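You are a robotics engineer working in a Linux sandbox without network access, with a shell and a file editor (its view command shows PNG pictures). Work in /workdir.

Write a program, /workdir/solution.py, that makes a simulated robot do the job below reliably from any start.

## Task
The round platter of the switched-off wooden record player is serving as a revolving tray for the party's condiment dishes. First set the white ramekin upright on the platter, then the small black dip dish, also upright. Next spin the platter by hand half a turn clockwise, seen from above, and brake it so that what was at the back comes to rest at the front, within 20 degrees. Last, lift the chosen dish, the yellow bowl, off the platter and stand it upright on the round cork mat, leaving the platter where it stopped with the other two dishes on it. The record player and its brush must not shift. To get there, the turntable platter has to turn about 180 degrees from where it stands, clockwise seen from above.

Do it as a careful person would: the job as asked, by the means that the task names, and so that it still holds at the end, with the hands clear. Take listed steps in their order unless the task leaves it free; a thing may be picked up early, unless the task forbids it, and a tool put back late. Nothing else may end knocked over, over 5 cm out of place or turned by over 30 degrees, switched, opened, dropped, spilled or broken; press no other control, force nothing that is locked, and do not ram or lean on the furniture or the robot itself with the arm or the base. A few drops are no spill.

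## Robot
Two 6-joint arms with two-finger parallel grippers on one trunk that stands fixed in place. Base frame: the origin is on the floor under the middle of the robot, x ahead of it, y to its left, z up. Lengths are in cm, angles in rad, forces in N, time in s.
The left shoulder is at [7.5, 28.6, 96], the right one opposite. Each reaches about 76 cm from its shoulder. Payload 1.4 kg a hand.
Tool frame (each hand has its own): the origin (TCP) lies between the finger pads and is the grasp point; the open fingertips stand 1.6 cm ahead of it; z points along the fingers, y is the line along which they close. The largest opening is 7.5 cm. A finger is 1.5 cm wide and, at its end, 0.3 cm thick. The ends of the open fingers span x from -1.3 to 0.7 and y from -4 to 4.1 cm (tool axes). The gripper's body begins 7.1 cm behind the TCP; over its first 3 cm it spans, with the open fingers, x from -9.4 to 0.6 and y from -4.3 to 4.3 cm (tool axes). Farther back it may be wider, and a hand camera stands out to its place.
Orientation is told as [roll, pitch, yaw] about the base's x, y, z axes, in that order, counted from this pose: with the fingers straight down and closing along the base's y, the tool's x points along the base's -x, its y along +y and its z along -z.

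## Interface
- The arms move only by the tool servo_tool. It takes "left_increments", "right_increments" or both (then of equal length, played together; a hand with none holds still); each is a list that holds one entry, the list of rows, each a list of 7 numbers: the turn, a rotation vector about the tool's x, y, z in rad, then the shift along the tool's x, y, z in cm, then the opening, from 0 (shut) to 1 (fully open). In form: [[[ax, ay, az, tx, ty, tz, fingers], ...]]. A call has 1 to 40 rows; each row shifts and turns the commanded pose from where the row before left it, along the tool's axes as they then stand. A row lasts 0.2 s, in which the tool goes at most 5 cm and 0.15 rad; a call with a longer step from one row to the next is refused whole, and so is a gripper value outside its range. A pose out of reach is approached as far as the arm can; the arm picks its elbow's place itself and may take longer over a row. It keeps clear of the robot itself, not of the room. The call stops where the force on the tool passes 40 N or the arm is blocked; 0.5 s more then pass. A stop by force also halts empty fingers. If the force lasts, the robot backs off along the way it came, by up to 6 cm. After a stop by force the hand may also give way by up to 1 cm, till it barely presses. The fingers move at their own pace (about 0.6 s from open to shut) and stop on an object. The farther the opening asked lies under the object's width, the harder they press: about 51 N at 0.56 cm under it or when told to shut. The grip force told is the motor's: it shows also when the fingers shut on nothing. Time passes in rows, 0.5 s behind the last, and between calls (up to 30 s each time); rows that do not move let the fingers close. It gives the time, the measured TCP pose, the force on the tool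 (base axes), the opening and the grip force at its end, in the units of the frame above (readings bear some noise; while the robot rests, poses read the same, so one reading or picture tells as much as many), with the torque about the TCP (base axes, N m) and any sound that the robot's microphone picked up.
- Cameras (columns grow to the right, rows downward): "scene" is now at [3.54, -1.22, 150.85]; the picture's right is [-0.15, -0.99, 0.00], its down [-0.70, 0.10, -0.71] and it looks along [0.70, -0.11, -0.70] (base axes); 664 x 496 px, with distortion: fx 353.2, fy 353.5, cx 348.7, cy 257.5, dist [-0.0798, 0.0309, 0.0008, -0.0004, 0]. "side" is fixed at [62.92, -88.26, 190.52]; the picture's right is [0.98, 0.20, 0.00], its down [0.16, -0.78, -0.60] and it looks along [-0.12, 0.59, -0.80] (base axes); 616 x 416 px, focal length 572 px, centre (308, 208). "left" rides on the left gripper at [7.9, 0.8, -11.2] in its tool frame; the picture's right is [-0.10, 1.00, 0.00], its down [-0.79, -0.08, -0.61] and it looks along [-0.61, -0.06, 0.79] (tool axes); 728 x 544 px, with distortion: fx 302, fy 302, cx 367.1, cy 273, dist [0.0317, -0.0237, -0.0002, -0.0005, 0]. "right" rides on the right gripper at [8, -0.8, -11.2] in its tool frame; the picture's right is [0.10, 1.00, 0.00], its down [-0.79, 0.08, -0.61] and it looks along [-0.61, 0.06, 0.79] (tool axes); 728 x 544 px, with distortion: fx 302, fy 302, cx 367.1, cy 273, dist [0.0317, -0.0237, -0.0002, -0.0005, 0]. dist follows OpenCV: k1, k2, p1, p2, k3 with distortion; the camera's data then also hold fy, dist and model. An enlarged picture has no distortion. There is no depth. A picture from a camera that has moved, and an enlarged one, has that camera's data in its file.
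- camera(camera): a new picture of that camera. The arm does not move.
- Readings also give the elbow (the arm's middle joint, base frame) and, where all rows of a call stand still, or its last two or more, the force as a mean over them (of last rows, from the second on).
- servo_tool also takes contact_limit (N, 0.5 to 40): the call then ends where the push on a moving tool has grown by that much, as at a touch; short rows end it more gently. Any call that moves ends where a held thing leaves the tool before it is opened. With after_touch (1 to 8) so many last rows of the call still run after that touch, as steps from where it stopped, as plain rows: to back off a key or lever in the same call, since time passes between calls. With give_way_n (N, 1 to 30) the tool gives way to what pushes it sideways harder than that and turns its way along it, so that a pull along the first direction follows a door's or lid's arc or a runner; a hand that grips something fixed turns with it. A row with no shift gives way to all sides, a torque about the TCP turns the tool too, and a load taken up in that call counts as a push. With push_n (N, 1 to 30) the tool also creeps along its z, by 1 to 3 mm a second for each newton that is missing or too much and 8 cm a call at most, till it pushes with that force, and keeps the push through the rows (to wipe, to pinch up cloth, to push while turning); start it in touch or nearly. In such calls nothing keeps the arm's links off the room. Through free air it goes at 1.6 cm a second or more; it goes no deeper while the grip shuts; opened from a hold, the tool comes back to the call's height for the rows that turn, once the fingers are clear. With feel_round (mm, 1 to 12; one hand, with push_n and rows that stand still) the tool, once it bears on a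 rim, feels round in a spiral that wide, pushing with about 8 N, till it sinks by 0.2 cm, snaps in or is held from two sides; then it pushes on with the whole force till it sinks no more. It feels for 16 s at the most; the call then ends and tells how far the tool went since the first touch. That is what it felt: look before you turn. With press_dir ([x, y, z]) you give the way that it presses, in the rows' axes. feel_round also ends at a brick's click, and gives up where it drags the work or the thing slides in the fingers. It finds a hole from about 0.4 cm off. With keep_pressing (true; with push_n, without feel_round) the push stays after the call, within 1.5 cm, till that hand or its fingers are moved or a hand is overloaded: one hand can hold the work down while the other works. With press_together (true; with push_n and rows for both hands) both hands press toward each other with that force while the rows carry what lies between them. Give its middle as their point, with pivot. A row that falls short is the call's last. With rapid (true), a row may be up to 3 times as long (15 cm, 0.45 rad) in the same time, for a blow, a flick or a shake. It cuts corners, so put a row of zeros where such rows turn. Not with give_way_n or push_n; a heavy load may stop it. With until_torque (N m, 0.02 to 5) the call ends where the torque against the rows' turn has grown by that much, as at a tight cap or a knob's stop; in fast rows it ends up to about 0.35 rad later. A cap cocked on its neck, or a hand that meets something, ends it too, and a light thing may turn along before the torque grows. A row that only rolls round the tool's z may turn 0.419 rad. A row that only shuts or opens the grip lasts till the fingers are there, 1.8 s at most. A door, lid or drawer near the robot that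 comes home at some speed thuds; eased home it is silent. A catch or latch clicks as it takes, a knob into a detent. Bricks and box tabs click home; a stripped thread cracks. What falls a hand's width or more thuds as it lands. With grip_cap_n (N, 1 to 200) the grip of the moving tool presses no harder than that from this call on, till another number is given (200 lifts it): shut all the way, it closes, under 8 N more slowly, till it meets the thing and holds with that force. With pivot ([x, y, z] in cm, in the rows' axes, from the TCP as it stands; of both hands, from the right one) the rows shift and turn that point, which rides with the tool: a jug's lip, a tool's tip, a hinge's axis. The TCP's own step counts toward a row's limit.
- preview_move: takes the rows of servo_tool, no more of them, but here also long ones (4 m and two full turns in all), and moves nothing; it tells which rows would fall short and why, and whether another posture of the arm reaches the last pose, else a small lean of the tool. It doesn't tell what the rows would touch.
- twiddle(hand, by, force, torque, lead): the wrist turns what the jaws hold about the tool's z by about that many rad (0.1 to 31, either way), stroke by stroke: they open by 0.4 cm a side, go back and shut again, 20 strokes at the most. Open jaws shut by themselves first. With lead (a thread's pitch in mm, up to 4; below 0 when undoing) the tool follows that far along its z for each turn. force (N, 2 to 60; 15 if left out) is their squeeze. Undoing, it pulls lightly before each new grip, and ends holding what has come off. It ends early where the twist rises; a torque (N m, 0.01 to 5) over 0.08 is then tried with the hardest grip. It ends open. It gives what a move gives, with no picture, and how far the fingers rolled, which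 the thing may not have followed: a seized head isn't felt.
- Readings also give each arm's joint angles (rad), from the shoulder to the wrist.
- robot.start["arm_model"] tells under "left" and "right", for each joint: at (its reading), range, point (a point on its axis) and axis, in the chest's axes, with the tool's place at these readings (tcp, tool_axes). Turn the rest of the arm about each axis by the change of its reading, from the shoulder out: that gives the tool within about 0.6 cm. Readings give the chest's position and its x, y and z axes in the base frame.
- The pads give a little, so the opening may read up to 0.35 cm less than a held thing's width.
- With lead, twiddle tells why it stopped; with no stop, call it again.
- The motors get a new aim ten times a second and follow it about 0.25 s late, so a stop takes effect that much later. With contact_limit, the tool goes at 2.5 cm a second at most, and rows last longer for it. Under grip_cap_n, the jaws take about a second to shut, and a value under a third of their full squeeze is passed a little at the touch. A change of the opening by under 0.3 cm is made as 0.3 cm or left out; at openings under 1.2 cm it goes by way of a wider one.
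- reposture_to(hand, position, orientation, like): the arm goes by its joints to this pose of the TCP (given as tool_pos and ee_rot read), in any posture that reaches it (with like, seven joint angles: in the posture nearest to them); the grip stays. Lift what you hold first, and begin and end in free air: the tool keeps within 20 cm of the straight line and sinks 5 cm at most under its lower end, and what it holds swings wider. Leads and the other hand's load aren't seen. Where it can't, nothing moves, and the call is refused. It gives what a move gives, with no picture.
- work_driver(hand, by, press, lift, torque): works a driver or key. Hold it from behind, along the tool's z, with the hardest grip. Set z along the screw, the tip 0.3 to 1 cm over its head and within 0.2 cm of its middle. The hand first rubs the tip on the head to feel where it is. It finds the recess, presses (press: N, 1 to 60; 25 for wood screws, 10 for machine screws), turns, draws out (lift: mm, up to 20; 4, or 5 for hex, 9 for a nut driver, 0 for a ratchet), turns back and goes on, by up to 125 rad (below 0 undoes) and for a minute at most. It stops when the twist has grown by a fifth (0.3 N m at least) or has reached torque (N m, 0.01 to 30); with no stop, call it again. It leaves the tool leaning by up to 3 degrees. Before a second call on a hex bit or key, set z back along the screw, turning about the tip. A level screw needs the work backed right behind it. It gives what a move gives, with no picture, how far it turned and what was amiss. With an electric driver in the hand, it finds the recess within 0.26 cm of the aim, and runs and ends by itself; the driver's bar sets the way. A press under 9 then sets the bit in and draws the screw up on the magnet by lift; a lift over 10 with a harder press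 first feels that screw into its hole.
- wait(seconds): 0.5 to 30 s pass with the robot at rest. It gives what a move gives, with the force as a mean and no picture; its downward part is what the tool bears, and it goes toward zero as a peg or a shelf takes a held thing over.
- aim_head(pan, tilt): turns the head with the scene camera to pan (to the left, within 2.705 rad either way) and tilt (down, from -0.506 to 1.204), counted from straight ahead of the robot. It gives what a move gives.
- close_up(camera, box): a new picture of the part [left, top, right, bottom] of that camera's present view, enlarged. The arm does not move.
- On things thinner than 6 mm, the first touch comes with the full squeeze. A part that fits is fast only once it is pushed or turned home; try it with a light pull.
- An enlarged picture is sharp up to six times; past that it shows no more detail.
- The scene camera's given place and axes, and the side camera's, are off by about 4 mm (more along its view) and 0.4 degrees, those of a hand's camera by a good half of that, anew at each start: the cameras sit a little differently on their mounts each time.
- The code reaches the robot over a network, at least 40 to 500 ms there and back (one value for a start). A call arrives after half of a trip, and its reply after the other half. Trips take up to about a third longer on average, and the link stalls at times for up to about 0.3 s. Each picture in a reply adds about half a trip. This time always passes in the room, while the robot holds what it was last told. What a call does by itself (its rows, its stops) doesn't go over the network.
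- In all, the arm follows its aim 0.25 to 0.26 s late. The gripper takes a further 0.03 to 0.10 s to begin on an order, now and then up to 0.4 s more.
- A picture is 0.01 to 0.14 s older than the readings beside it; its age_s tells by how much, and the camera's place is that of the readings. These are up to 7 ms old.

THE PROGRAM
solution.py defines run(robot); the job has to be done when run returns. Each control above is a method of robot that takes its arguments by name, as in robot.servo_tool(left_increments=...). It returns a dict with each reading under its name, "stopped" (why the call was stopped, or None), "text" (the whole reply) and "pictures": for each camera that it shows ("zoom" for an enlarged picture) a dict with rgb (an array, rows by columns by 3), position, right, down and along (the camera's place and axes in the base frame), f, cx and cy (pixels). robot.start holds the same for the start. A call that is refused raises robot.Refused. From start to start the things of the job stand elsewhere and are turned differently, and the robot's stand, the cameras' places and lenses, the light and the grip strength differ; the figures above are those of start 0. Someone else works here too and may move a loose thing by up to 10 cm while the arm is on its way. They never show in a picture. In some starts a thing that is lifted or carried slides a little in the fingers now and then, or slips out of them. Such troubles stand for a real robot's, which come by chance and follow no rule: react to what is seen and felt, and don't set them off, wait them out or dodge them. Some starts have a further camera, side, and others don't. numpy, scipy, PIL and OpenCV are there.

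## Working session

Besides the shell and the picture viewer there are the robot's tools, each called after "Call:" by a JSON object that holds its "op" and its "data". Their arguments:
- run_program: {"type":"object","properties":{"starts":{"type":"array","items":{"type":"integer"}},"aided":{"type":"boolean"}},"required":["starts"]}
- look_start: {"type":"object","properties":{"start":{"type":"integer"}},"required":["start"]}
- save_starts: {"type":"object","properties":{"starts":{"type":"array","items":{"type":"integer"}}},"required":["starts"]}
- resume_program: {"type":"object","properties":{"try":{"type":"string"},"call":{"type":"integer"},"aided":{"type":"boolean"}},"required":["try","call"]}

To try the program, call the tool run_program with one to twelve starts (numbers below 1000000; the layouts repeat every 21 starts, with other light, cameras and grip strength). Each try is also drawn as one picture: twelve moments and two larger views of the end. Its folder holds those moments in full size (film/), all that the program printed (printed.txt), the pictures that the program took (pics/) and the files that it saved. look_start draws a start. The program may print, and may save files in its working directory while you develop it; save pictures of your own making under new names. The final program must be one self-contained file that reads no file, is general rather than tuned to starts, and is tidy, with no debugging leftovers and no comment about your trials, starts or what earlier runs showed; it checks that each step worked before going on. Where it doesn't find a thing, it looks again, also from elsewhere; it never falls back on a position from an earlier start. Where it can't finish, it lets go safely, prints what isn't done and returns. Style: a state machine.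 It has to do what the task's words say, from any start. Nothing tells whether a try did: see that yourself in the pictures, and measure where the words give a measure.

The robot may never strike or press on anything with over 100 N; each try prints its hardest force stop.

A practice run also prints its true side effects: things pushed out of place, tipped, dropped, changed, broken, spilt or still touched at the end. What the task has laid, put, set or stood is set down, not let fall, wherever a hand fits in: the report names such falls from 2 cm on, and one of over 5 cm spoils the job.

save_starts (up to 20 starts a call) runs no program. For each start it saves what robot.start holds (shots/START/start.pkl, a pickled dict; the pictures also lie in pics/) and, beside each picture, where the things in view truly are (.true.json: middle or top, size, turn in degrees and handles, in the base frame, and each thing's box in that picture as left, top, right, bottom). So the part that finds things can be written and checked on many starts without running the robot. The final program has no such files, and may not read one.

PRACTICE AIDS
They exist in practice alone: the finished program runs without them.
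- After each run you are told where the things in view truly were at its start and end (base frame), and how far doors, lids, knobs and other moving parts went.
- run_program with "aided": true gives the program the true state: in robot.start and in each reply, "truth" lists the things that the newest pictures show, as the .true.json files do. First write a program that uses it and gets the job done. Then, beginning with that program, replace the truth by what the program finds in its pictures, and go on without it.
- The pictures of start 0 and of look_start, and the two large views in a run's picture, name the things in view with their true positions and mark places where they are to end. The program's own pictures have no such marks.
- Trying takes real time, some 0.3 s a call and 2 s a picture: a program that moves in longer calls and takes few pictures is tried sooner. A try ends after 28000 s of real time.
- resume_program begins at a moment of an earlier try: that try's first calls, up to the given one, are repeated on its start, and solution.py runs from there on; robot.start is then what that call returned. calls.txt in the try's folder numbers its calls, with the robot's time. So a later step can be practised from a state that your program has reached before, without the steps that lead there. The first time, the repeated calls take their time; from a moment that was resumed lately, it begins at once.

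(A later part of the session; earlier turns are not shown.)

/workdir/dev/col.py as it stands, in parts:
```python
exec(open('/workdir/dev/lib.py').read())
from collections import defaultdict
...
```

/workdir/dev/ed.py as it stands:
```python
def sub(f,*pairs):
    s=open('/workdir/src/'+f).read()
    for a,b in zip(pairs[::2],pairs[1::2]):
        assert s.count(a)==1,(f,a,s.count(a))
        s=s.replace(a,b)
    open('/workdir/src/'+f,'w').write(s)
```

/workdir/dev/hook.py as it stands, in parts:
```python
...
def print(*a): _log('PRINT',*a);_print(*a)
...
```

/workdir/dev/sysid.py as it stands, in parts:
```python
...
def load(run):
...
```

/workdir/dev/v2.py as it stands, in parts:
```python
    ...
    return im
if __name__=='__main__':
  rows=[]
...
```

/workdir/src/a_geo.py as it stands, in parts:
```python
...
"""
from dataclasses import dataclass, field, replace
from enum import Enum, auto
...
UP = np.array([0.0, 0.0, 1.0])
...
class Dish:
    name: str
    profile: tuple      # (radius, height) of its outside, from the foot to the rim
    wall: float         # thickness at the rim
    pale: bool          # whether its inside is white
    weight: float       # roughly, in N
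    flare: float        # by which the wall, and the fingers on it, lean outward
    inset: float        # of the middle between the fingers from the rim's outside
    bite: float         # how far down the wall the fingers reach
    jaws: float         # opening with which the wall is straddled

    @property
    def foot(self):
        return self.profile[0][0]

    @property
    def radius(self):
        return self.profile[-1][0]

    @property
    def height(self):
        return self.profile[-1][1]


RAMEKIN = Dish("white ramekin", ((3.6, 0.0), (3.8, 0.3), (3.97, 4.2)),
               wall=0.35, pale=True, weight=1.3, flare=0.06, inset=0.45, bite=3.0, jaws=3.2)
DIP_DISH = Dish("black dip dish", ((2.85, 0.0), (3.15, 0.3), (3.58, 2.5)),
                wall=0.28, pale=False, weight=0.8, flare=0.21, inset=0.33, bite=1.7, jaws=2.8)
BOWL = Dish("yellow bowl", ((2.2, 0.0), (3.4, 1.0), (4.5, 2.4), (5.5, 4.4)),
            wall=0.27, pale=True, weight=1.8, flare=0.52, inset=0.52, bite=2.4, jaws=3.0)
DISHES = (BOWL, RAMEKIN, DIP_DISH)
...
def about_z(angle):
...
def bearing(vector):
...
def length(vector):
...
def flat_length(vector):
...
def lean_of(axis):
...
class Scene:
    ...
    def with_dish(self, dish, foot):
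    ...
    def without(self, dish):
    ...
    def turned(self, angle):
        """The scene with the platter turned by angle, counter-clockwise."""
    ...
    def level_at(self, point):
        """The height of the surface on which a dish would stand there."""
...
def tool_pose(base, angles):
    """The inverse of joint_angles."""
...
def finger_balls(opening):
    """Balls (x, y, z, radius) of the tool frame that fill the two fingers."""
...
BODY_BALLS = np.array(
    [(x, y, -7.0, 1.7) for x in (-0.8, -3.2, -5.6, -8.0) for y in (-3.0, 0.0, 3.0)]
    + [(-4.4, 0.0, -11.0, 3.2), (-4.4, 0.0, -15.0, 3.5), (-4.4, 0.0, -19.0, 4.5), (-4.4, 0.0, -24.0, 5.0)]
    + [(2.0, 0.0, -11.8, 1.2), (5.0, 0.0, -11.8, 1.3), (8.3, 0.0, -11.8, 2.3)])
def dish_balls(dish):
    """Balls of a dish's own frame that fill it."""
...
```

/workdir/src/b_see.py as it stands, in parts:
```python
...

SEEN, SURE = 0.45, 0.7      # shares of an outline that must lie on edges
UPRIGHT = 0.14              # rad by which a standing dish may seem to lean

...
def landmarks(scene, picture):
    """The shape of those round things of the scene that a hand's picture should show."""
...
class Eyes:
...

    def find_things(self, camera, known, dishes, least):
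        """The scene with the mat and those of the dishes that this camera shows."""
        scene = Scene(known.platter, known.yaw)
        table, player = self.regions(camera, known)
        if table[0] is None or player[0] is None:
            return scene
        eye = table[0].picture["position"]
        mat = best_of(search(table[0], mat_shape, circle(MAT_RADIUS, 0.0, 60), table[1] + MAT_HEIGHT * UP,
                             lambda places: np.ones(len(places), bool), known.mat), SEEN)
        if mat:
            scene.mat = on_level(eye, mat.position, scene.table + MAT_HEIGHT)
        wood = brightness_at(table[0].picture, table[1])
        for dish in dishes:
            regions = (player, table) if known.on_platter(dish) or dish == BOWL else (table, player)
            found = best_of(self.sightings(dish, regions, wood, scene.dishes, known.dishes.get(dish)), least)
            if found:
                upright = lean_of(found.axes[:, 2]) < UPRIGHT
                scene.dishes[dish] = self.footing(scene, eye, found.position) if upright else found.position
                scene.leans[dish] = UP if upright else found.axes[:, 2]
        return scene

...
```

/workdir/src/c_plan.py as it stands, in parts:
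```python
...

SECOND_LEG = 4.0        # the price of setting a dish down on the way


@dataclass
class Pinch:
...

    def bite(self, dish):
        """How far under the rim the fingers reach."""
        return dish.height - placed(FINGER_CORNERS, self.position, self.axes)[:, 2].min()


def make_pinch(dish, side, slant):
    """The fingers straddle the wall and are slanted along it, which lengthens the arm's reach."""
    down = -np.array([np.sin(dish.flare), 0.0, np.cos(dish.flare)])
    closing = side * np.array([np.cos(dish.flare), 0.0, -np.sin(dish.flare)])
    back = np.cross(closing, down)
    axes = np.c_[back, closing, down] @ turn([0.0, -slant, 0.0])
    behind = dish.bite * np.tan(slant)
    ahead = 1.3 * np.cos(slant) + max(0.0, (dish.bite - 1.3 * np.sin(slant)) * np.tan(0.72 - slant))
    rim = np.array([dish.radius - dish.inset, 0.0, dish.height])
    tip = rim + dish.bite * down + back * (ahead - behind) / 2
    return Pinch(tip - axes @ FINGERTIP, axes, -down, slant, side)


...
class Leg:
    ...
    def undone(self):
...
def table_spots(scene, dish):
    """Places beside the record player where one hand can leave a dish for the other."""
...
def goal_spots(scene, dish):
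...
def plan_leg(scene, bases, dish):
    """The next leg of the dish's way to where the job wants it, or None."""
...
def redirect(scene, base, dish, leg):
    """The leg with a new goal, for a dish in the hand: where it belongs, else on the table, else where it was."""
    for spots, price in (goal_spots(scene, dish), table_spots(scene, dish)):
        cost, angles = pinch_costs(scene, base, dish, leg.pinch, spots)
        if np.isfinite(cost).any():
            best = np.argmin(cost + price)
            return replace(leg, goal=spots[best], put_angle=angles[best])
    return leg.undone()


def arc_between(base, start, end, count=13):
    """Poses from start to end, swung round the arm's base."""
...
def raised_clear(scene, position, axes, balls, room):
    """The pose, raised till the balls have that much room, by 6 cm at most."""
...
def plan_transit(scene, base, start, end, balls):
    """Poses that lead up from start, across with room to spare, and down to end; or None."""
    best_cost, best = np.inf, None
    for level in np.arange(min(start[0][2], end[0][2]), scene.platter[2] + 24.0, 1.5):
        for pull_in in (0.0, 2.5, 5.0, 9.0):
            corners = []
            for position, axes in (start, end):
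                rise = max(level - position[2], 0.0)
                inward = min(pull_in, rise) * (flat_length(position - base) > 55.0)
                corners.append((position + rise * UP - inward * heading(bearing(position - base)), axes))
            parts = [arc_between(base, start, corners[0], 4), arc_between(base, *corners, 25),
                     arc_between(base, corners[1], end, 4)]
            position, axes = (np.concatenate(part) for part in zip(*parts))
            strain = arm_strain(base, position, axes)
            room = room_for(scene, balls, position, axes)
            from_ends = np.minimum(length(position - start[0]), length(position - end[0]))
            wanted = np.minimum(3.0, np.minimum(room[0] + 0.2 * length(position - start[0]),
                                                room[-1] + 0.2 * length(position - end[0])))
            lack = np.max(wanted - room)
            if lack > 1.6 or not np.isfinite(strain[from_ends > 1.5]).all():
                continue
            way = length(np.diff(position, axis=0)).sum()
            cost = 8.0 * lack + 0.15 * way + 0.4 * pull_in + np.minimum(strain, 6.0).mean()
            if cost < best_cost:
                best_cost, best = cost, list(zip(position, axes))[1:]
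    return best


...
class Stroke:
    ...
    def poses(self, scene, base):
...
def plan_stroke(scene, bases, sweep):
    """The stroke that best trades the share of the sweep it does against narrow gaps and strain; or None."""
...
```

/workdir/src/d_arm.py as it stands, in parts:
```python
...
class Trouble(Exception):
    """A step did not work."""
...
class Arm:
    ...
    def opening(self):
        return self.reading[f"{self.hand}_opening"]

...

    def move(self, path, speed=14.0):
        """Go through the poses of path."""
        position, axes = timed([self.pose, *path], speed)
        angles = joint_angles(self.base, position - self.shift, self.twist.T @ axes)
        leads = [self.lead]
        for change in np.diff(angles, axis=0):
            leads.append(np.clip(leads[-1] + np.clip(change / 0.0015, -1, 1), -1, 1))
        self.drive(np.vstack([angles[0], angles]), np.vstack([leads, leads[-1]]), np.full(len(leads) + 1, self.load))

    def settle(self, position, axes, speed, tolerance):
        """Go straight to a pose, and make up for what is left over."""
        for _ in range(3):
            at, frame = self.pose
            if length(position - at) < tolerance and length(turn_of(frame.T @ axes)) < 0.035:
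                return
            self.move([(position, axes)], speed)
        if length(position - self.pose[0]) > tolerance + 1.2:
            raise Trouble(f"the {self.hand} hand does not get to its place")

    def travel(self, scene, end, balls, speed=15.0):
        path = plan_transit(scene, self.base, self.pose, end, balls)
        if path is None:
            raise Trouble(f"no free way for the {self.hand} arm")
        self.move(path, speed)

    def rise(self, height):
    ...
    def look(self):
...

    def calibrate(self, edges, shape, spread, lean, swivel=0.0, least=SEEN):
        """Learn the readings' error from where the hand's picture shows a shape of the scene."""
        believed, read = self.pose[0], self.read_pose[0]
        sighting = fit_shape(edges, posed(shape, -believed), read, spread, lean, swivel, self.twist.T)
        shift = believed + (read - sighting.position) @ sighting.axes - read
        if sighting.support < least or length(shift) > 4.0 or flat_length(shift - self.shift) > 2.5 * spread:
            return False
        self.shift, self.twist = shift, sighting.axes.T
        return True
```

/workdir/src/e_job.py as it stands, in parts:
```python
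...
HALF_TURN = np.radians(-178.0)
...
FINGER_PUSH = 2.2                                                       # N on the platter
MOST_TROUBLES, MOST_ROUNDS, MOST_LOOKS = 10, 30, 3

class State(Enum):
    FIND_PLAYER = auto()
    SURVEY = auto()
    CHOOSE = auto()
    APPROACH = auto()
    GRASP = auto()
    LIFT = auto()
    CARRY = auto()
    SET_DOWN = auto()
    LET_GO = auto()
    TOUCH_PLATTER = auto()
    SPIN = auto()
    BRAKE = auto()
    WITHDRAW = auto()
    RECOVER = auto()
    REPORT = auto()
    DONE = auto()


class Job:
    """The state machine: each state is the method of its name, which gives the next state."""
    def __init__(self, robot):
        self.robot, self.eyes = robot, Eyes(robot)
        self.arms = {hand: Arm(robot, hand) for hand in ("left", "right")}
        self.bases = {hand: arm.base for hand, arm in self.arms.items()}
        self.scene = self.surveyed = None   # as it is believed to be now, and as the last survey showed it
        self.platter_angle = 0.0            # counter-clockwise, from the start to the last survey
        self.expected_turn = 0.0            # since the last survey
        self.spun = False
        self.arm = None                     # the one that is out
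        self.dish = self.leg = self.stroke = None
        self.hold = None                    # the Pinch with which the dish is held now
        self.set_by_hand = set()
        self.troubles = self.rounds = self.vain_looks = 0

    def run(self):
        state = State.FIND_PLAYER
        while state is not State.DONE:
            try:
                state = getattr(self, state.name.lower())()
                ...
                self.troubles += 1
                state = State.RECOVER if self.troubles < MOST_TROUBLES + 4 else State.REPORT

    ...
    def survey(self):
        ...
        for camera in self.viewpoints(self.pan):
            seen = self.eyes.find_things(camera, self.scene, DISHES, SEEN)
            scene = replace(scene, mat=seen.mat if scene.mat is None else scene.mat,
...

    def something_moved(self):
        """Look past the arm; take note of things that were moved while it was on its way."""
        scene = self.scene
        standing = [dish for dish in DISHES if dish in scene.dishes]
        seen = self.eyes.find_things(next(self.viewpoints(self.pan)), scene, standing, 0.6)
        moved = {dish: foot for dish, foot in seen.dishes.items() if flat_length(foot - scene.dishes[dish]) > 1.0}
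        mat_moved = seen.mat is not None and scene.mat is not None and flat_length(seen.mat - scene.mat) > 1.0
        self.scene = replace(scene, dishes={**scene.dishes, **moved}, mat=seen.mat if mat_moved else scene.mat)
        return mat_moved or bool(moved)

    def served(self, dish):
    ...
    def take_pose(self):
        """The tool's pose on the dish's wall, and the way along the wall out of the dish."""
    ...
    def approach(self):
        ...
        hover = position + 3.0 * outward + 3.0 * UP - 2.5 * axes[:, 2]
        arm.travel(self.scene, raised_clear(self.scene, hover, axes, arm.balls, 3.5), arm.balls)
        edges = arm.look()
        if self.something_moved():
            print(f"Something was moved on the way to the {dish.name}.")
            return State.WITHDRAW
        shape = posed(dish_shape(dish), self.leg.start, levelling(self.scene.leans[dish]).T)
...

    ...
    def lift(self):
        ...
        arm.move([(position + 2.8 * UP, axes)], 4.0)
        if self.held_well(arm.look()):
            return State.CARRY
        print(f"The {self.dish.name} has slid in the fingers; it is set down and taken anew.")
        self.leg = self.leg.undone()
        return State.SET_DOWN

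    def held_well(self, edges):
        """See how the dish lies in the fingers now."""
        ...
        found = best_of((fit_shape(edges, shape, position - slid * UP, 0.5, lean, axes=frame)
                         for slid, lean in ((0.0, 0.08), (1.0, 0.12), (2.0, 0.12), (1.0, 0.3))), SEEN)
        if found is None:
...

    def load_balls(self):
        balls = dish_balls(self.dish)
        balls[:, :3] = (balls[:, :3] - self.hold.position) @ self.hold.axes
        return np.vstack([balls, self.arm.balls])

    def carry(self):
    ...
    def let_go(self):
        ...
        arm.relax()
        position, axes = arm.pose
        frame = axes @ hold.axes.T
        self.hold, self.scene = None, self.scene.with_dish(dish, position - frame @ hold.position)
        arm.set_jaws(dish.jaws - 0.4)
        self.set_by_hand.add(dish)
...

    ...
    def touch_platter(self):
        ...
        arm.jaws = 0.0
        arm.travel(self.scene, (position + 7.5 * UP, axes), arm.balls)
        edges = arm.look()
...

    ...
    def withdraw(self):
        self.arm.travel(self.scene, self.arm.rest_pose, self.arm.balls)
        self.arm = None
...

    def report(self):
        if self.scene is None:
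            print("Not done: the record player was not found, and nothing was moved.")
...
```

Call:
{"op": "resume_program", "data": {"try": "013_start9", "call": 2, "aided": true}}

```text
start 9: the program ran to its end; ended at 345 s after 197 calls; force stops 0; side effects: none; picture: runs/023_start9/film.png
truly, at the start (base frame, cm): ramekin middle [50.7, -13.2, 76.1], turned -175.0 degrees; turntable mat top [63.0, 19.5, 81.8], turned 90.0 degrees; dip dish middle [49.7, -26.1, 75.2], turned 115.0 degrees; turntable platter middle [63.0, 19.5, 81.0], turned to -0.0 degrees (shut 0.0, open 360.0); olive bowl middle [70.5, 17.0, 84.0], turned 90.0 degrees; cork record rest middle [71.6, -23.4, 74.6], turned -32.0 degrees; record brush middle [57.4, 43.8, 76.1], turned 20.0 degrees; record player middle [63.0, 15.0, 78.4], turned -90.0 degrees; record speed dial middle [50.5, -1.5, 80.9], turned to 0.0 degrees (shut 0.0, open 120.0); cue lever middle [67.3, -4.5, 83.9], turned to 59.9 degrees (shut 0.0, open 60.0); tone arm middle [69.3, -0.5, 84.5], turned to 0.0 degrees (shut 0.0, open 28.0)
truly, at the end (base frame, cm): ramekin middle [50.7, -13.2, 76.1], turned -175.0 degrees; turntable mat top [63.0, 19.5, 81.8], turned -94.0 degrees; dip dish middle [49.7, -26.1, 75.2], turned 115.0 degrees; turntable platter middle [63.0, 19.5, 81.0], turned to 184.1 degrees (shut 0.0, open 360.0); olive bowl middle [55.6, 22.5, 84.0], turned -131.0 degrees; cork record rest middle [71.6, -23.4, 74.6], turned -32.0 degrees; record brush middle [57.4, 43.8, 76.1], turned 20.0 degrees; record player middle [63.0, 15.0, 78.4], turned -90.0 degrees
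truly, parts that move: turntable platter turns from 0 (shut) to 360 (open) degrees: -0 at the start, -3.4 to 184.4 on the way, 184.1 at the end; record speed dial turns from 0 (shut) to 120 (open) degrees: 0 at the start, 0 to 0 on the way, 0 at the end; cue lever turns from 0 (shut) to 60 (open) degrees: 59.9 at the start, 59 to 59.9 on the way, 59 at the end; tone arm turns from 0 (shut) to 28 (open) degrees: 0 at the start, 0 to 0 on the way, 0 at the end; arm lift slides from 0 (shut) to 8 (open) mm: 8 at the start, 7.9 to 8 on the way, 7.9 at the end
0 <-180> right 278 [55.8, 22.0, 84.0] t2 0.45/1.4/2 0.45/1.4/2 0.45/1.2/1
1 <-180> right 278 [56.0, 22.0, 84.0] t1 0.42/1.2/1 0.33/1.2/2 0.33/1.1/1
2 <-180> right 278 [56.1, 22.1, 84.0] t2 0.35/1.8/2 0.35/1.7/1 0.29/1.7/4
3 <-180> right 278 [56.6, 22.7, 84.0] t2 0.56/1.6/1 0.49/2.3/2 0.49/1.8/2
4 <-180> right 278 [56.2, 22.4, 84.1] t3 0.72/1.5/2 stopped in row 8 (right hand): the held thing left [57.0, 19.0, 84.0] t0
5 <-180> right 278 [57.3, 19.0, 84.0] t2 0.49/1.4/1 0.49/1.5/2 0.49/1.3/1
6 <-180> right 278 [56.0, 21.8, 84.0] t1 0.45/1.1/2 0.45/1.2/0 0.45/1.2/2
```

```bash
cd /workdir && nproc && python3 - <<'E'
import json,glob,numpy as np
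np.set_printoptions(precision=1,suppress=True)
for st in range(11):
    T={t['name']:t for f in glob.glob('shots/%s/pics/*.true.json'%st) for t in (lambda j:j if isinstance(j,list) else j['things'])(json.load(open(f)))}
    p=np.array(T['turntable platter']['centre'][:2])
    print(st,p,*[np.array(T[n]['centre'][:2])-p for n in ('ramekin','dip dish','cork record rest','record brush')])
E
cat > dev/t_plan.py <<'E'
import os
os.environ['OMP_NUM_THREADS']=os.environ['OPENBLAS_NUM_THREADS']='1'
exec(open('/workdir/dev/lib.py').read())
from multiprocessing import Pool
class R: start=pickle.load(open('/workdir/shots/0/start.pkl','rb'))
def layout(seed):
    g=np.random.default_rng(seed)
    p=np.array([g.choice([58,63,63,68,68,73]),g.choice([9.5,14.5,14.5,19.5,19.5,24.5,24.5,29.5]),81.8])
    s=Scene(p,0.)
    while 1:
        s.mat=p+[g.uniform(4,12),g.uniform(-52,-37),-6.6]
        a=p+[g.uniform(-14.5,-3),g.uniform(-48,-30.7),-7.8];b=p+[g.uniform(-15,-3),g.uniform(-60,-34),-7.8]
        if flat_length(a-b)>8.3 and flat_length(a-s.mat)>14.5 and flat_length(b-s.mat)>14: break
    s.dishes={BOWL:p+[7.5,-2.5,0],RAMEKIN:a,DIP_DISH:b};s.leans={d:UP for d in DISHES}
    return s
def one(seed):
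    s=layout(seed);job=Job(R);out=['%d %s r%s d%s m%s'%(seed,s.platter[:2],*[np.round((x-s.platter)[:2]) for x in (s.dishes[RAMEKIN],s.dishes[DIP_DISH],s.mat)])]
    def way(arm,sc,a,b,balls,what):
        if plan_transit(sc,arm.base,a,b,balls) is None: out.append('NOWAY-'+what)
    for dish in (RAMEKIN,DIP_DISH,BOWL):
        if dish==BOWL:
            left=HALF_TURN
            while abs(left)>.05:
                st=plan_stroke(s,job.bases,left)
                if st is None: out.append('NOSTROKE');return ' '.join(out)
                arm=job.arms[st.hand];P=st.poses(s,arm.base);B=np.vstack([finger_balls(0),BODY_BALLS])
                way(arm,s,arm.rest_pose,(P[0][0]+7.5*UP,P[0][1]),B,'touch')
                s=s.turned(st.sweep);left-=st.sweep;out.append('S%s%.0f'%(st.hand[0],np.degrees(st.sweep)))
                way(arm,s,(P[-1][0]+7*UP,P[-1][1]),arm.rest_pose,B,'untouch')
        for k in range(4):
            if (s.on_mat if dish==BOWL else s.on_platter)(dish): break
            leg=plan_leg(s,job.bases,dish)
            if leg is None or k==3: out.append('NOLEG '+dish.name);return ' '.join(out)
            out.append('%s:%s%+.0f'%(dish.name.split()[-1],leg.hand[0],leg.pinch.side*np.degrees(leg.pinch.slant)))
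            job.scene,job.dish,job.leg=s,dish,leg;arm=job.arm=job.arms[leg.hand];arm.jaws=dish.jaws;arm.reading={leg.hand+'_opening':dish.jaws}
            position,axes,outward=job.take_pose()
            way(arm,s,arm.rest_pose,raised_clear(s,position+3*outward+3*UP-2.5*axes[:,2],axes,arm.balls,3.5),arm.balls,'appr')
            B=arm.balls;job.hold=leg.pinch;arm.jaws=0;arm.reading={leg.hand+'_opening':.7}
            p2,a2=leg.pinch.tool_pose(leg.goal,leg.put_angle)
            way(arm,s.without(dish),(position+2.8*UP,axes),(p2+3.8*UP,a2),job.load_balls(),'carry')
            s=s.with_dish(dish,leg.goal)
            way(arm,s,(p2+(dish.bite+.5)*about_z(leg.put_angle)@leg.pinch.outward+3*UP,a2),arm.rest_pose,B,'back')
    return ' '.join(out)
if __name__=='__main__':
    seeds=range(*map(int,sys.argv[1].split(':'))) if ':' in sys.argv[1] else map(int,sys.argv[1:])
    L=Pool().map(one,seeds,1)
    L=[' '.join(l.replace('.]',']').split()) for l in L]
    open('/tmp/plans.txt','w').write('\n'.join(L))
    for l in L:
        if 'NO' in l: print(l)
    print(len(L),sum('NO' in l for l in L))
E
time python3 dev/t_plan.py 0:80
```

```text
2
0 [63.  14.5] [-10.4 -32.4] [-13.9 -49.5] [  8.5 -40.3] [-2.3 23.8]
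1 [63.  24.5] [-11.  -31.5] [-12.7 -46.6] [  6.8 -40.8] [-4.5 24.5]
2 [63.  19.5] [-11.  -31.5] [-10.8 -41.6] [  8.6 -43.8] [-1.1 21.7]
3 [63.  19.5] [-11.  -31.5] [-12.3 -41. ] [  6.7 -43.3] [-0.8 25.3]
4 [68.  14.5] [-11.  -31.5] [ -9.3 -48.9] [  8.7 -38.3] [-11.3  22.3]
5 [63.  24.5] [-11.  -31.5] [-12.2 -42.4] [  9.  -42.4] [-1.9 24.3]
6 [68.  14.5] [-12.6 -32.1] [-12.8 -49. ] [  7.8 -41.7] [-11.3  22.9]
7 [63.  19.5] [-11.  -31.5] [-12.4 -43.1] [  7.  -37.5] [-12.6  23.9]
8 [63.  14.5] [-13.4 -41.8] [ -6.3 -55. ] [  7.  -37.5] [-4.9 24.2]
9 [63.  19.5] [-12.3 -32.7] [-13.3 -45.6] [  8.6 -42.9] [-5.6 24.3]
10 [63.  19.5] [-11.  -31.5] [-10.8 -44.7] [  7.6 -47.5] [ 0.9 23.8]
2 [ 73. 14.5] r[-13. -38] d[ -6. -55] m[ 6. -40] NOLEG white ramekin
7 [ 73. 24.5] r[-12. -43] d[ -5. -60] m[ 11. -40] ramekin:r-32 ramekin:l-53 dish:r-40 dish:l+63 Sl-33 Sl-89 Sl-33 Sl-22 NOLEG yellow bowl
20 [ 73. 14.5] r[ -8. -41] d[-14. -57] m[ 8. -50] NOLEG white ramekin
29 [ 73. 9.5] r[-12. -33] d[-10. -59] m[ 11. -43] ramekin:r-63 dish:r-58 NOSTROKE
32 [ 73. 14.5] r[ -8. -41] d[-13. -59] m[ 11. -46] NOLEG white ramekin
71 [ 73. 14.5] r[-14. -34] d[-10. -52] m[ 6. -43] NOLEG white ramekin
80 6
real	7m20.019s
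user	13m47.133s
sys	0m31.366s
```

```bash
cd /workdir && grep -v '\[ 73' /tmp/plans.txt | sort -k3,4 | sed 's/ramekin/r/g; s/dish/d/g; s/bowl/b/g' | awk 'NR%2==0' | cut -c1-150
```

```text
30 [ 58. 14.5] r[-11. -42] d[-12. -57] m[ 7. -45] r:r-53 d:r-32 Sl-178 b:r-32
49 [ 58. 14.5] r[-13. -33] d[ -7. -50] m[ 12. -44] r:r-53 d:r-32 Sl-178 b:r-32
69 [ 58. 19.5] r[ -9. -39] d[ -8. -47] m[ 10. -38] r:l+47 d:r-47 Sl-178 b:r-40
23 [ 58. 24.5] r[-13. -37] d[ -5. -55] m[ 9. -50] r:l+32 d:r-47 Sl-178 b:r-53
37 [ 58. 24.5] r[ -6. -42] d[-10. -35] m[ 9. -51] r:l+47 d:r-53 Sl-178 b:r-53
47 [ 58. 24.5] r[-13. -31] d[-11. -55] m[ 10. -45] r:l-22 d:r-53 Sl-178 b:r-53
77 [ 58. 24.5] r[ -5. -35] d[ -8. -57] m[ 5. -46] r:l+40 d:r-53 Sl-178 b:r-53
34 [ 58. 9.5] r[ -3. -32] d[ -7. -40] m[ 11. -44] r:r-40 d:r-32 Sl-67 Sl-56 Sl-56 b:r-32
36 [ 63. 14.5] r[-10. -36] d[ -9. -46] m[ 7. -39] r:r-53 d:r-47 Sl-33 Sl-89 Sl-56 b:r-40
60 [ 63. 14.5] r[-11. -36] d[-15. -45] m[ 12. -46] r:r-53 d:r-47 Sl-33 Sl-89 Sl-56 b:r-47
1 [ 63. 19.5] r[-14. -35] d[ -9. -51] m[ 7. -44] r:l+47 d:r-53 Sl-178 b:r-53
6 [ 63. 19.5] r[-10. -31] d[ -7. -42] m[ 7. -46] r:l-47 d:r-53 Sl-178 b:r-53
63 [ 63. 19.5] r[ -8. -37] d[-10. -55] m[ 8. -43] r:l+53 d:r-53 Sl-178 b:r-53
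21 [ 63. 24.5] r[-13. -37] d[ -3. -49] m[ 9. -41] r:l+40 d:r-22 d:l+40 Sl-100 Sl-78 b:l+32 b:r-32
9 [ 63. 24.5] r[ -9. -40] d[-14. -60] m[ 11. -52] r:l+47 d:r-58 Sl-178 b:l+32 b:r-40
74 [ 63. 29.5] r[ -7. -38] d[ -9. -60] m[ 8. -42] r:l+47 d:r-22 d:l+32 Sl-122 Sl-56 b:l+32 b:r-32
12 [ 68. 14.5] r[-12. -46] d[ -6. -59] m[ 9. -40] r:r-58 d:r-47 Sl-33 Sl-145 b:r-53
25 [ 68. 14.5] r[-12. -35] d[ -4. -51] m[ 10. -50] r:r-58 d:r-47 Sl-33 Sl-145 b:r-53
75 [ 68. 14.5] r[-14. -41] d[ -5. -59] m[ 12. -39] r:r-58 d:r-47 Sl-33 Sl-145 b:r-53
16 [ 68. 19.5] r[ -5. -45] d[ -7. -56] m[ 11. -51] r:r-32 r:l-53 d:r-53 Sl-178 b:l+47 b:r-53
59 [ 68. 19.5] r[-10. -45] d[-13. -60] m[ 11. -50] r:r-22 r:l-53 d:r-63 Sl-178 b:l+47 b:r-53
70 [ 68. 19.5] r[ -3. -35] d[-10. -55] m[ 10. -47] r:r-40 r:l-53 d:r-63 Sl-178 b:l+47 b:r-47
78 [ 68. 19.5] r[ -5. -42] d[ -8. -50] m[ 11. -44] r:r-40 r:l-53 d:r-58 Sl-178 b:l+47 b:r-53
28 [ 68. 24.5] r[-14. -47] d[-11. -37] m[ 11. -41] r:l-63 d:l+47 Sl-122 Sl-56 b:l+40 b:r-53
43 [ 68. 24.5] r[ -9. -38] d[-14. -51] m[ 8. -51] r:l+53 d:r-22 d:l+53 Sl-78 Sl-100 b:l+40 b:r-47
50 [ 68. 24.5] r[-11. -31] d[-10. -51] m[ 8. -46] r:l-47 d:r-22 d:l+53 Sl-78 Sl-100 b:l+40 b:r-53
10 [ 68. 29.5] r[ -3. -34] d[-11. -45] m[ 11. -46] r:r-47 r:l+47 d:l+53 Sl-122 Sl-33 Sl-22 b:l+32 b:r-53
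4 [ 68. 29.5] r[ -8. -32] d[ -9. -49] m[ 5. -39] r:l-47 d:r-22 d:l+40 Sl-122 Sl-33 Sl-22 b:l+32 b:r-47
46 [ 68. 29.5] r[ -7. -32] d[-14. -44] m[ 5. -48] r:l-47 d:l+47 Sl-89 Sl-33 Sl-56 b:l+32 b:r-32
3 [ 68. 9.5] r[-13. -41] d[ -9. -49] m[ 5. -41] r:r-58 d:r-53 Sl-67 Sl-111 b:r-47
53 [ 68. 9.5] r[ -6. -32] d[ -7. -58] m[ 9. -49] r:r-47 d:r-47 Sl-33 Sr-56 Sl-89 b:r-47
```

View /workdir/runs/021_start0/film.png

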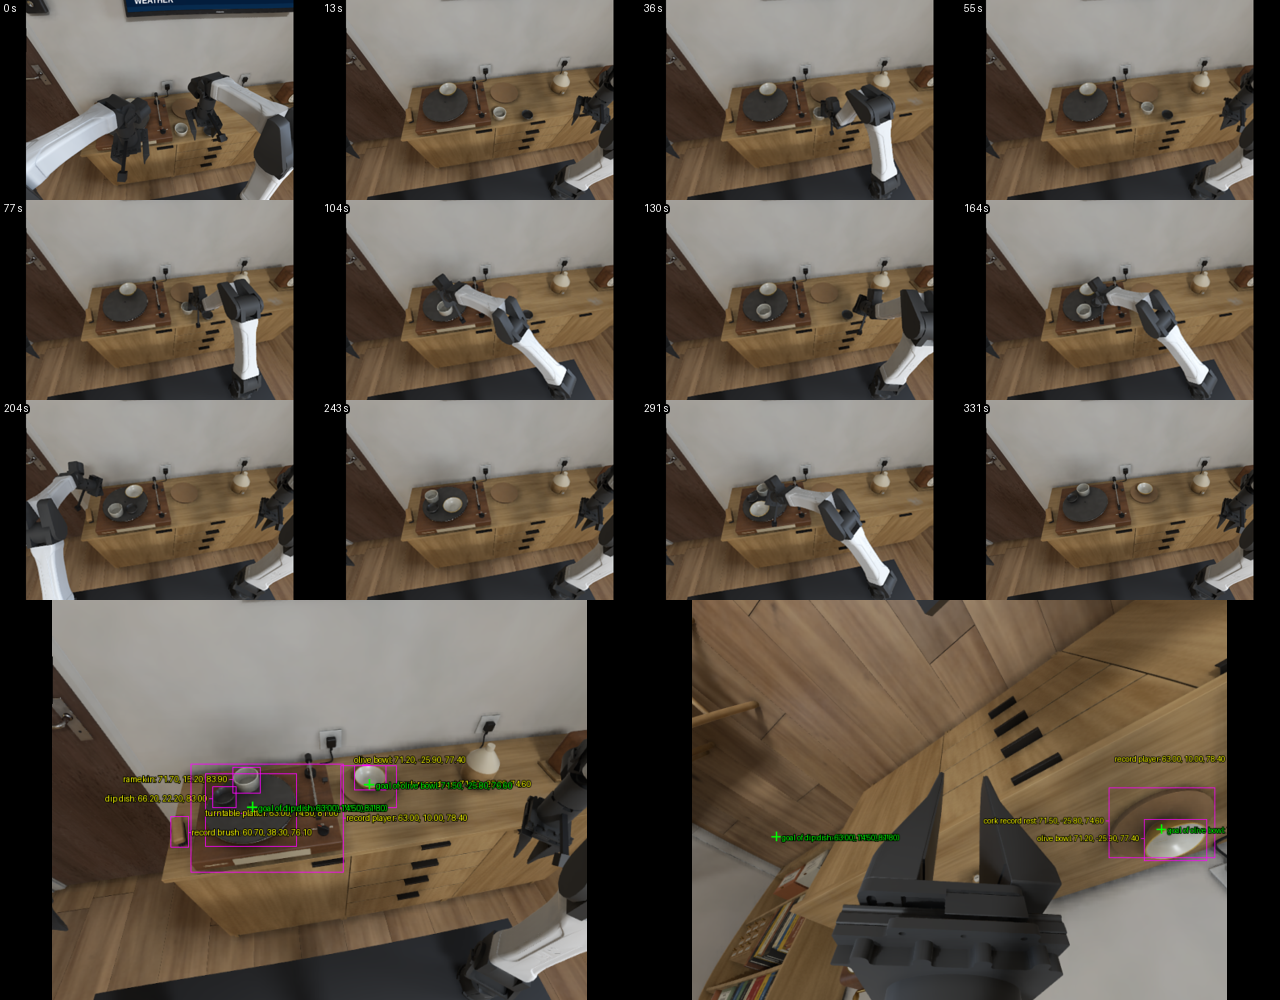

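```bash
cd /workdir && cat > dev/sup.py <<'E'
exec(open('/workdir/dev/lib.py').read())
from collections import defaultdict
S=defaultdict(list)
for pat in sys.argv[1:]:
  for r in sorted(glob.glob('runs/%s*/out.pkl'%pat)):
    try: o=pickle.load(open(r,'rb'));sc=o['scenes']
    except Exception: continue
    tag=r.split('/')[1].replace('_start',':')
    for s in sc[:12]:
        for d in DISHES:
            f=s['dishes'].get(d.name)
            if f is None: print(tag,s['t'],'missing',d.name);continue
            c=[(x['support'],i) for i,x in enumerate(o['fits']) if x['t']==s['t'] and 'survey' in x['who'] and flat_length(x['position']-f)<2.5]
            if c: S[d.name,'platter' if f[2]>80 else 'table'].append((round(max(c)[0],2),tag,max(c)[1]));S[d.name,'lean'].append((-round(lean_of(o['fits'][max(c)[1]]['axes'][:,2]),2),tag,max(c)[1]))
    H={}
    for i,x in enumerate(o['fits']):
        if 'calibrate' in x['who']: S[x['who'],''].append((round(x['support'],2),tag,i))
        if 'held' in x['who']: H[x['pic']]=max(H.get(x['pic'],(0,)),(round(x['support'],2),tag,i))
    S['held','']+=H.values()
for k in sorted(S): a=sorted(S[k]);print(*k,len(a),'median',a[len(a)//2][0],'|',*['%.2f %s#%d;'%x for x in a[:4]])
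E
python3 dev/sup.py 020 021
```

```text
black dip dish lean 76 median -0.02 | -0.05 020:4#87; -0.05 020:4#150; -0.05 021:5#91; -0.05 021:6#69;
black dip dish platter 41 median 0.76 | 0.69 021:7#127; 0.70 020:4#150; 0.71 021:6#122; 0.72 020:4#92;
black dip dish table 35 median 0.81 | 0.76 021:3#47; 0.76 021:7#41; 0.77 021:2#46; 0.77 021:6#7;
calibrate<approach  72 median 0.81 | 0.36 021:5#138; 0.68 020:4#58; 0.68 021:0#105; 0.68 021:10#46;
calibrate<carry  32 median 0.66 | 0.44 020:9#43; 0.44 021:1#118; 0.47 021:10#37; 0.48 021:1#40;
calibrate<touch_platter  18 median 0.78 | 0.67 021:5#87; 0.68 020:4#88; 0.68 020:4#98; 0.74 021:0#145;
held  66 median 0.81 | 0.60 021:2#34; 0.60 021:5#35; 0.62 021:5#40; 0.64 021:3#41;
white ramekin lean 76 median -0.01 | -0.02 020:4#86; -0.02 020:4#96; -0.02 020:9#46; -0.02 020:9#85;
white ramekin platter 53 median 0.97 | 0.83 020:4#101; 0.84 020:4#96; 0.84 020:4#147; 0.90 020:4#86;
white ramekin table 23 median 0.98 | 0.87 020:4#6; 0.88 021:2#6; 0.94 021:10#6; 0.95 021:5#6;
yellow bowl lean 76 median -0.01 | -0.02 021:5#45; -0.02 021:7#117; -0.01 020:4#5; -0.01 020:4#85;
yellow bowl platter 63 median 0.9 | 0.84 020:4#5; 0.85 021:6#67; 0.85 021:7#73; 0.86 020:4#95;
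yellow bowl table 13 median 0.9 | 0.80 021:1#126; 0.84 021:5#147; 0.86 020:4#139; 0.86 021:5#124;
```

```bash
cd /workdir && python3 - <<'E'
exec(open('dev/ed.py').read())
sub('a_geo.py',"from dataclasses import","from contextlib import suppress\nfrom dataclasses import",
"inset: float        # of the middle between the fingers from the rim's outside","inset: float        # of the middle between narrow fingers from the rim's outside",
"inset=0.45, bite=3.0","inset=0.2, bite=3.0","inset=0.33, bite=1.7","inset=0.18, bite=1.7","inset=0.52, bite=2.4","inset=0.37, bite=2.4")
sub('b_see.py',"SEEN, SURE = 0.45, 0.7      # shares of an outline that must lie on edges\nUPRIGHT = 0.14              # rad",
"SEEN, LIKELY, SURE = 0.45, 0.55, 0.7    # shares of an outline that lie on edges\nUPRIGHT = 0.14                          # rad",
"def find_things(self, camera, known, dishes, least):","def find_things(self, camera, known, dishes):",
"known.dishes.get(dish)), least)","known.dishes.get(dish)), LIKELY)")
sub('c_plan.py','''    behind = dish.bite * np.tan(slant)
    ahead = 1.3 * np.cos(slant) + max(0.0, (dish.bite - 1.3 * np.sin(slant)) * np.tan(0.72 - slant))
    rim = np.array([dish.radius - dish.inset, 0.0, dish.height])
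    tip = rim + dish.bite * down + back * (ahead - behind) / 2
''','''    bite = min(dish.bite, 1.1 * dish.radius / np.tan(slant))
    behind = bite * np.tan(slant)
    ahead = 1.3 * np.cos(slant) + max(0.0, (bite - 1.3 * np.sin(slant)) * np.tan(0.72 - slant))
    bulge = (ahead + behind) ** 2 / (8 * dish.radius)
    rim = np.array([dish.radius - dish.inset - bulge / 2, 0.0, dish.height])
    tip = rim + bite * down + back * (ahead - behind) / 2
''',
'''    """The leg with a new goal, for a dish in the hand: where it belongs, else on the table, else where it was."""
    for spots, price in (goal_spots(scene, dish), table_spots(scene, dish)):
''','''    """For a dish in the hand: its leg if that is still good, else one to where it belongs, to the table or back."""
    choices = goal_spots(scene, dish), table_spots(scene, dish)
    if any(np.any(length(spots - leg.goal) < 0.1) for spots, _ in choices):
        return leg
    for spots, price in choices:
''')
sub('d_arm.py','''    def travel(self, scene, end, balls, speed=15.0):
        path = plan_transit(scene, self.base, self.pose, end, balls)
        if path is None:
            raise Trouble(f"no free way for the {self.hand} arm")
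        self.move(path, speed)
''','''    def way_to(self, scene, end, balls):
        path = plan_transit(scene, self.base, self.pose, end, balls)
        if path is None:
            raise Trouble(f"no free way for the {self.hand} arm")
        return path

    def travel(self, scene, end):
        self.move(self.way_to(scene, end, self.balls))
''',"def move(self, path, speed=14.0):","def move(self, path, speed=15.0):","swivel=0.0, least=SEEN):","swivel=0.0, least=LIKELY):")
sub('e_job.py',
"MOST_TROUBLES, MOST_ROUNDS, MOST_LOOKS = 10, 30, 3","MOST_TROUBLES, MOST_ROUNDS, MOST_LOOKS, MOST_ALARMS = 12, 36, 3, 5",
"    LIFT = auto()\n","    LIFT = auto()\n    HOIST = auto()\n",
"    RECOVER = auto()\n","    RECOVER = auto()\n    GIVE_UP = auto()\n",
"self.vain_looks = 0\n\n    def run","self.vain_looks = self.alarms = 0\n\n    def run",
"MOST_TROUBLES + 4 else State.REPORT","MOST_TROUBLES + 4 else State.GIVE_UP",
"self.scene, DISHES, SEEN)","self.scene, DISHES)",
'''        """Look past the arm; take note of things that were moved while it was on its way."""
        scene = self.scene
''','''        """Look past the arm; take note of things that were moved while it was on its way.

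        The arm can mislead this look, so after too many alarms only the hand's camera is trusted.
        """
        if self.alarms >= MOST_ALARMS:
            return False
        scene = self.scene
''',
"scene, standing, 0.6)","scene, standing)",
'''        return mat_moved or bool(moved)
''','''        if mat_moved or moved:
            print("Something has been moved.")
            self.alarms += 1
        return mat_moved or bool(moved)
''',
"arm.balls, 3.5), arm.balls)","arm.balls, 3.5))",
'''            print(f"Something was moved on the way to the {dish.name}.")
''','',
'''        if self.held_well(arm.look()):
            return State.CARRY
        print(f"The {self.dish.name} has slid in the fingers; it is set down and taken anew.")
        self.leg = self.leg.undone()
        return State.SET_DOWN
''','''        return State.HOIST if self.hold_is_safe() else State.SET_DOWN

    def hoist(self):
        """Up to the height at which the dish will pass over other things."""
        self.arm.move(self.way_to_goal()[:RISING_POSES], 9.0)
        self.hold_is_safe()
        return State.CARRY

    def hold_is_safe(self):
        """If it is not, the leg is turned back."""
        if self.held_well(self.arm.look()):
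            return True
        print(f"The {self.dish.name} has slid in the fingers; it is set down and taken anew.")
        self.leg = self.leg.undone()
        return False
''',
"(2.0, 0.12), (1.0, 0.3))","(2.0, 0.12), (3.0, 0.12), (1.0, 0.3))",
'''    def load_balls(self):
        balls = dish_balls(self.dish)
        balls[:, :3] = (balls[:, :3] - self.hold.position) @ self.hold.axes
        return np.vstack([balls, self.arm.balls])
''','''    def way_to_goal(self):
        balls = dish_balls(self.dish)
        balls[:, :3] = (balls[:, :3] - self.hold.position) @ self.hold.axes
        position, axes = self.hold.tool_pose(self.leg.goal, self.leg.put_angle)
        return self.arm.way_to(self.scene, (position + 3.8 * UP, axes), np.vstack([balls, self.arm.balls]))
''',
'''        for _ in range(3):
            position, axes = self.hold.tool_pose(self.leg.goal, self.leg.put_angle)
            arm.travel(self.scene, (position + 3.8 * UP, axes), self.load_balls(), 11.0)
            if not self.something_moved():
                edges = arm.look()
                self.held_well(edges)
                arm.calibrate(edges, landmarks(self.scene, edges.picture), 1.0, 0.04, 0.04, 0.3)
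                return State.SET_DOWN
            print(f"Something was moved while the {self.dish.name} was carried.")
            self.leg = redirect(self.scene, arm.base, self.dish, self.leg)
        raise Trouble("things do not stay where they are")
''','''        arm.move(self.way_to_goal(), 11.0)
        edges = arm.look()
        self.held_well(edges)
        if self.something_moved():
            self.leg = redirect(self.scene, arm.base, self.dish, self.leg)
            return State.CARRY
        arm.calibrate(edges, landmarks(self.scene, edges.picture), 1.0, 0.04, 0.04, 0.3)
        return State.SET_DOWN
''',
"(position + 7.5 * UP, axes), arm.balls)","(position + 7.5 * UP, axes))",
"self.arm.rest_pose, self.arm.balls)","self.arm.rest_pose)",
'''        position, axes = arm.pose
        frame = axes @ hold.axes.T
        self.hold, self.scene = None, self.scene.with_dish(dish, position - frame @ hold.position)
''','''        position, axes = arm.pose
        foot, frame = hold.dish_pose(position, axes)
        self.hold, self.scene = None, self.scene.with_dish(dish, foot)
''',
'''    def report(self):
''','''    def give_up(self):
        """Lower what the hand holds onto what is under it, let go and draw back, as far as the arm still can."""
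        steps = [self.withdraw] if self.arm else []
        if self.hold is not None:
            foot, frame = self.hold.dish_pose(*self.arm.pose)
            self.leg = replace(self.leg, goal=np.r_[foot[:2], self.scene.level_at(foot)], put_angle=bearing(frame[:, 0]))
            steps = [self.set_down, self.let_go, self.withdraw]
        for step in steps:
            with suppress(Trouble, self.robot.Refused):
                step()
        return State.REPORT

    def report(self):
''')
sub('c_plan.py','''    def bite(self, dish):''','''    def dish_pose(self, position, axes):
        frame = axes @ self.axes.T
        return position - frame @ self.position, frame

    def bite(self, dish):''',
"SECOND_LEG = 4.0        # the price of setting a dish down on the way\n","SECOND_LEG = 4.0        # the price of setting a dish down on the way\nRISING_POSES = 3        # with which a transit begins\n",
"arc_between(base, start, corners[0], 4)","arc_between(base, start, corners[0], RISING_POSES + 1)")
E
sed -i 's/job.load_balls()/np.vstack([(lambda b:np.c_[(b[:,:3]-job.hold.position)@job.hold.axes,b[:,3]])(dish_balls(dish)),arm.balls])/' dev/t_plan.py
rm runs/021_start8/out.pkl; sh build.sh
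```

```text
(no output)
```

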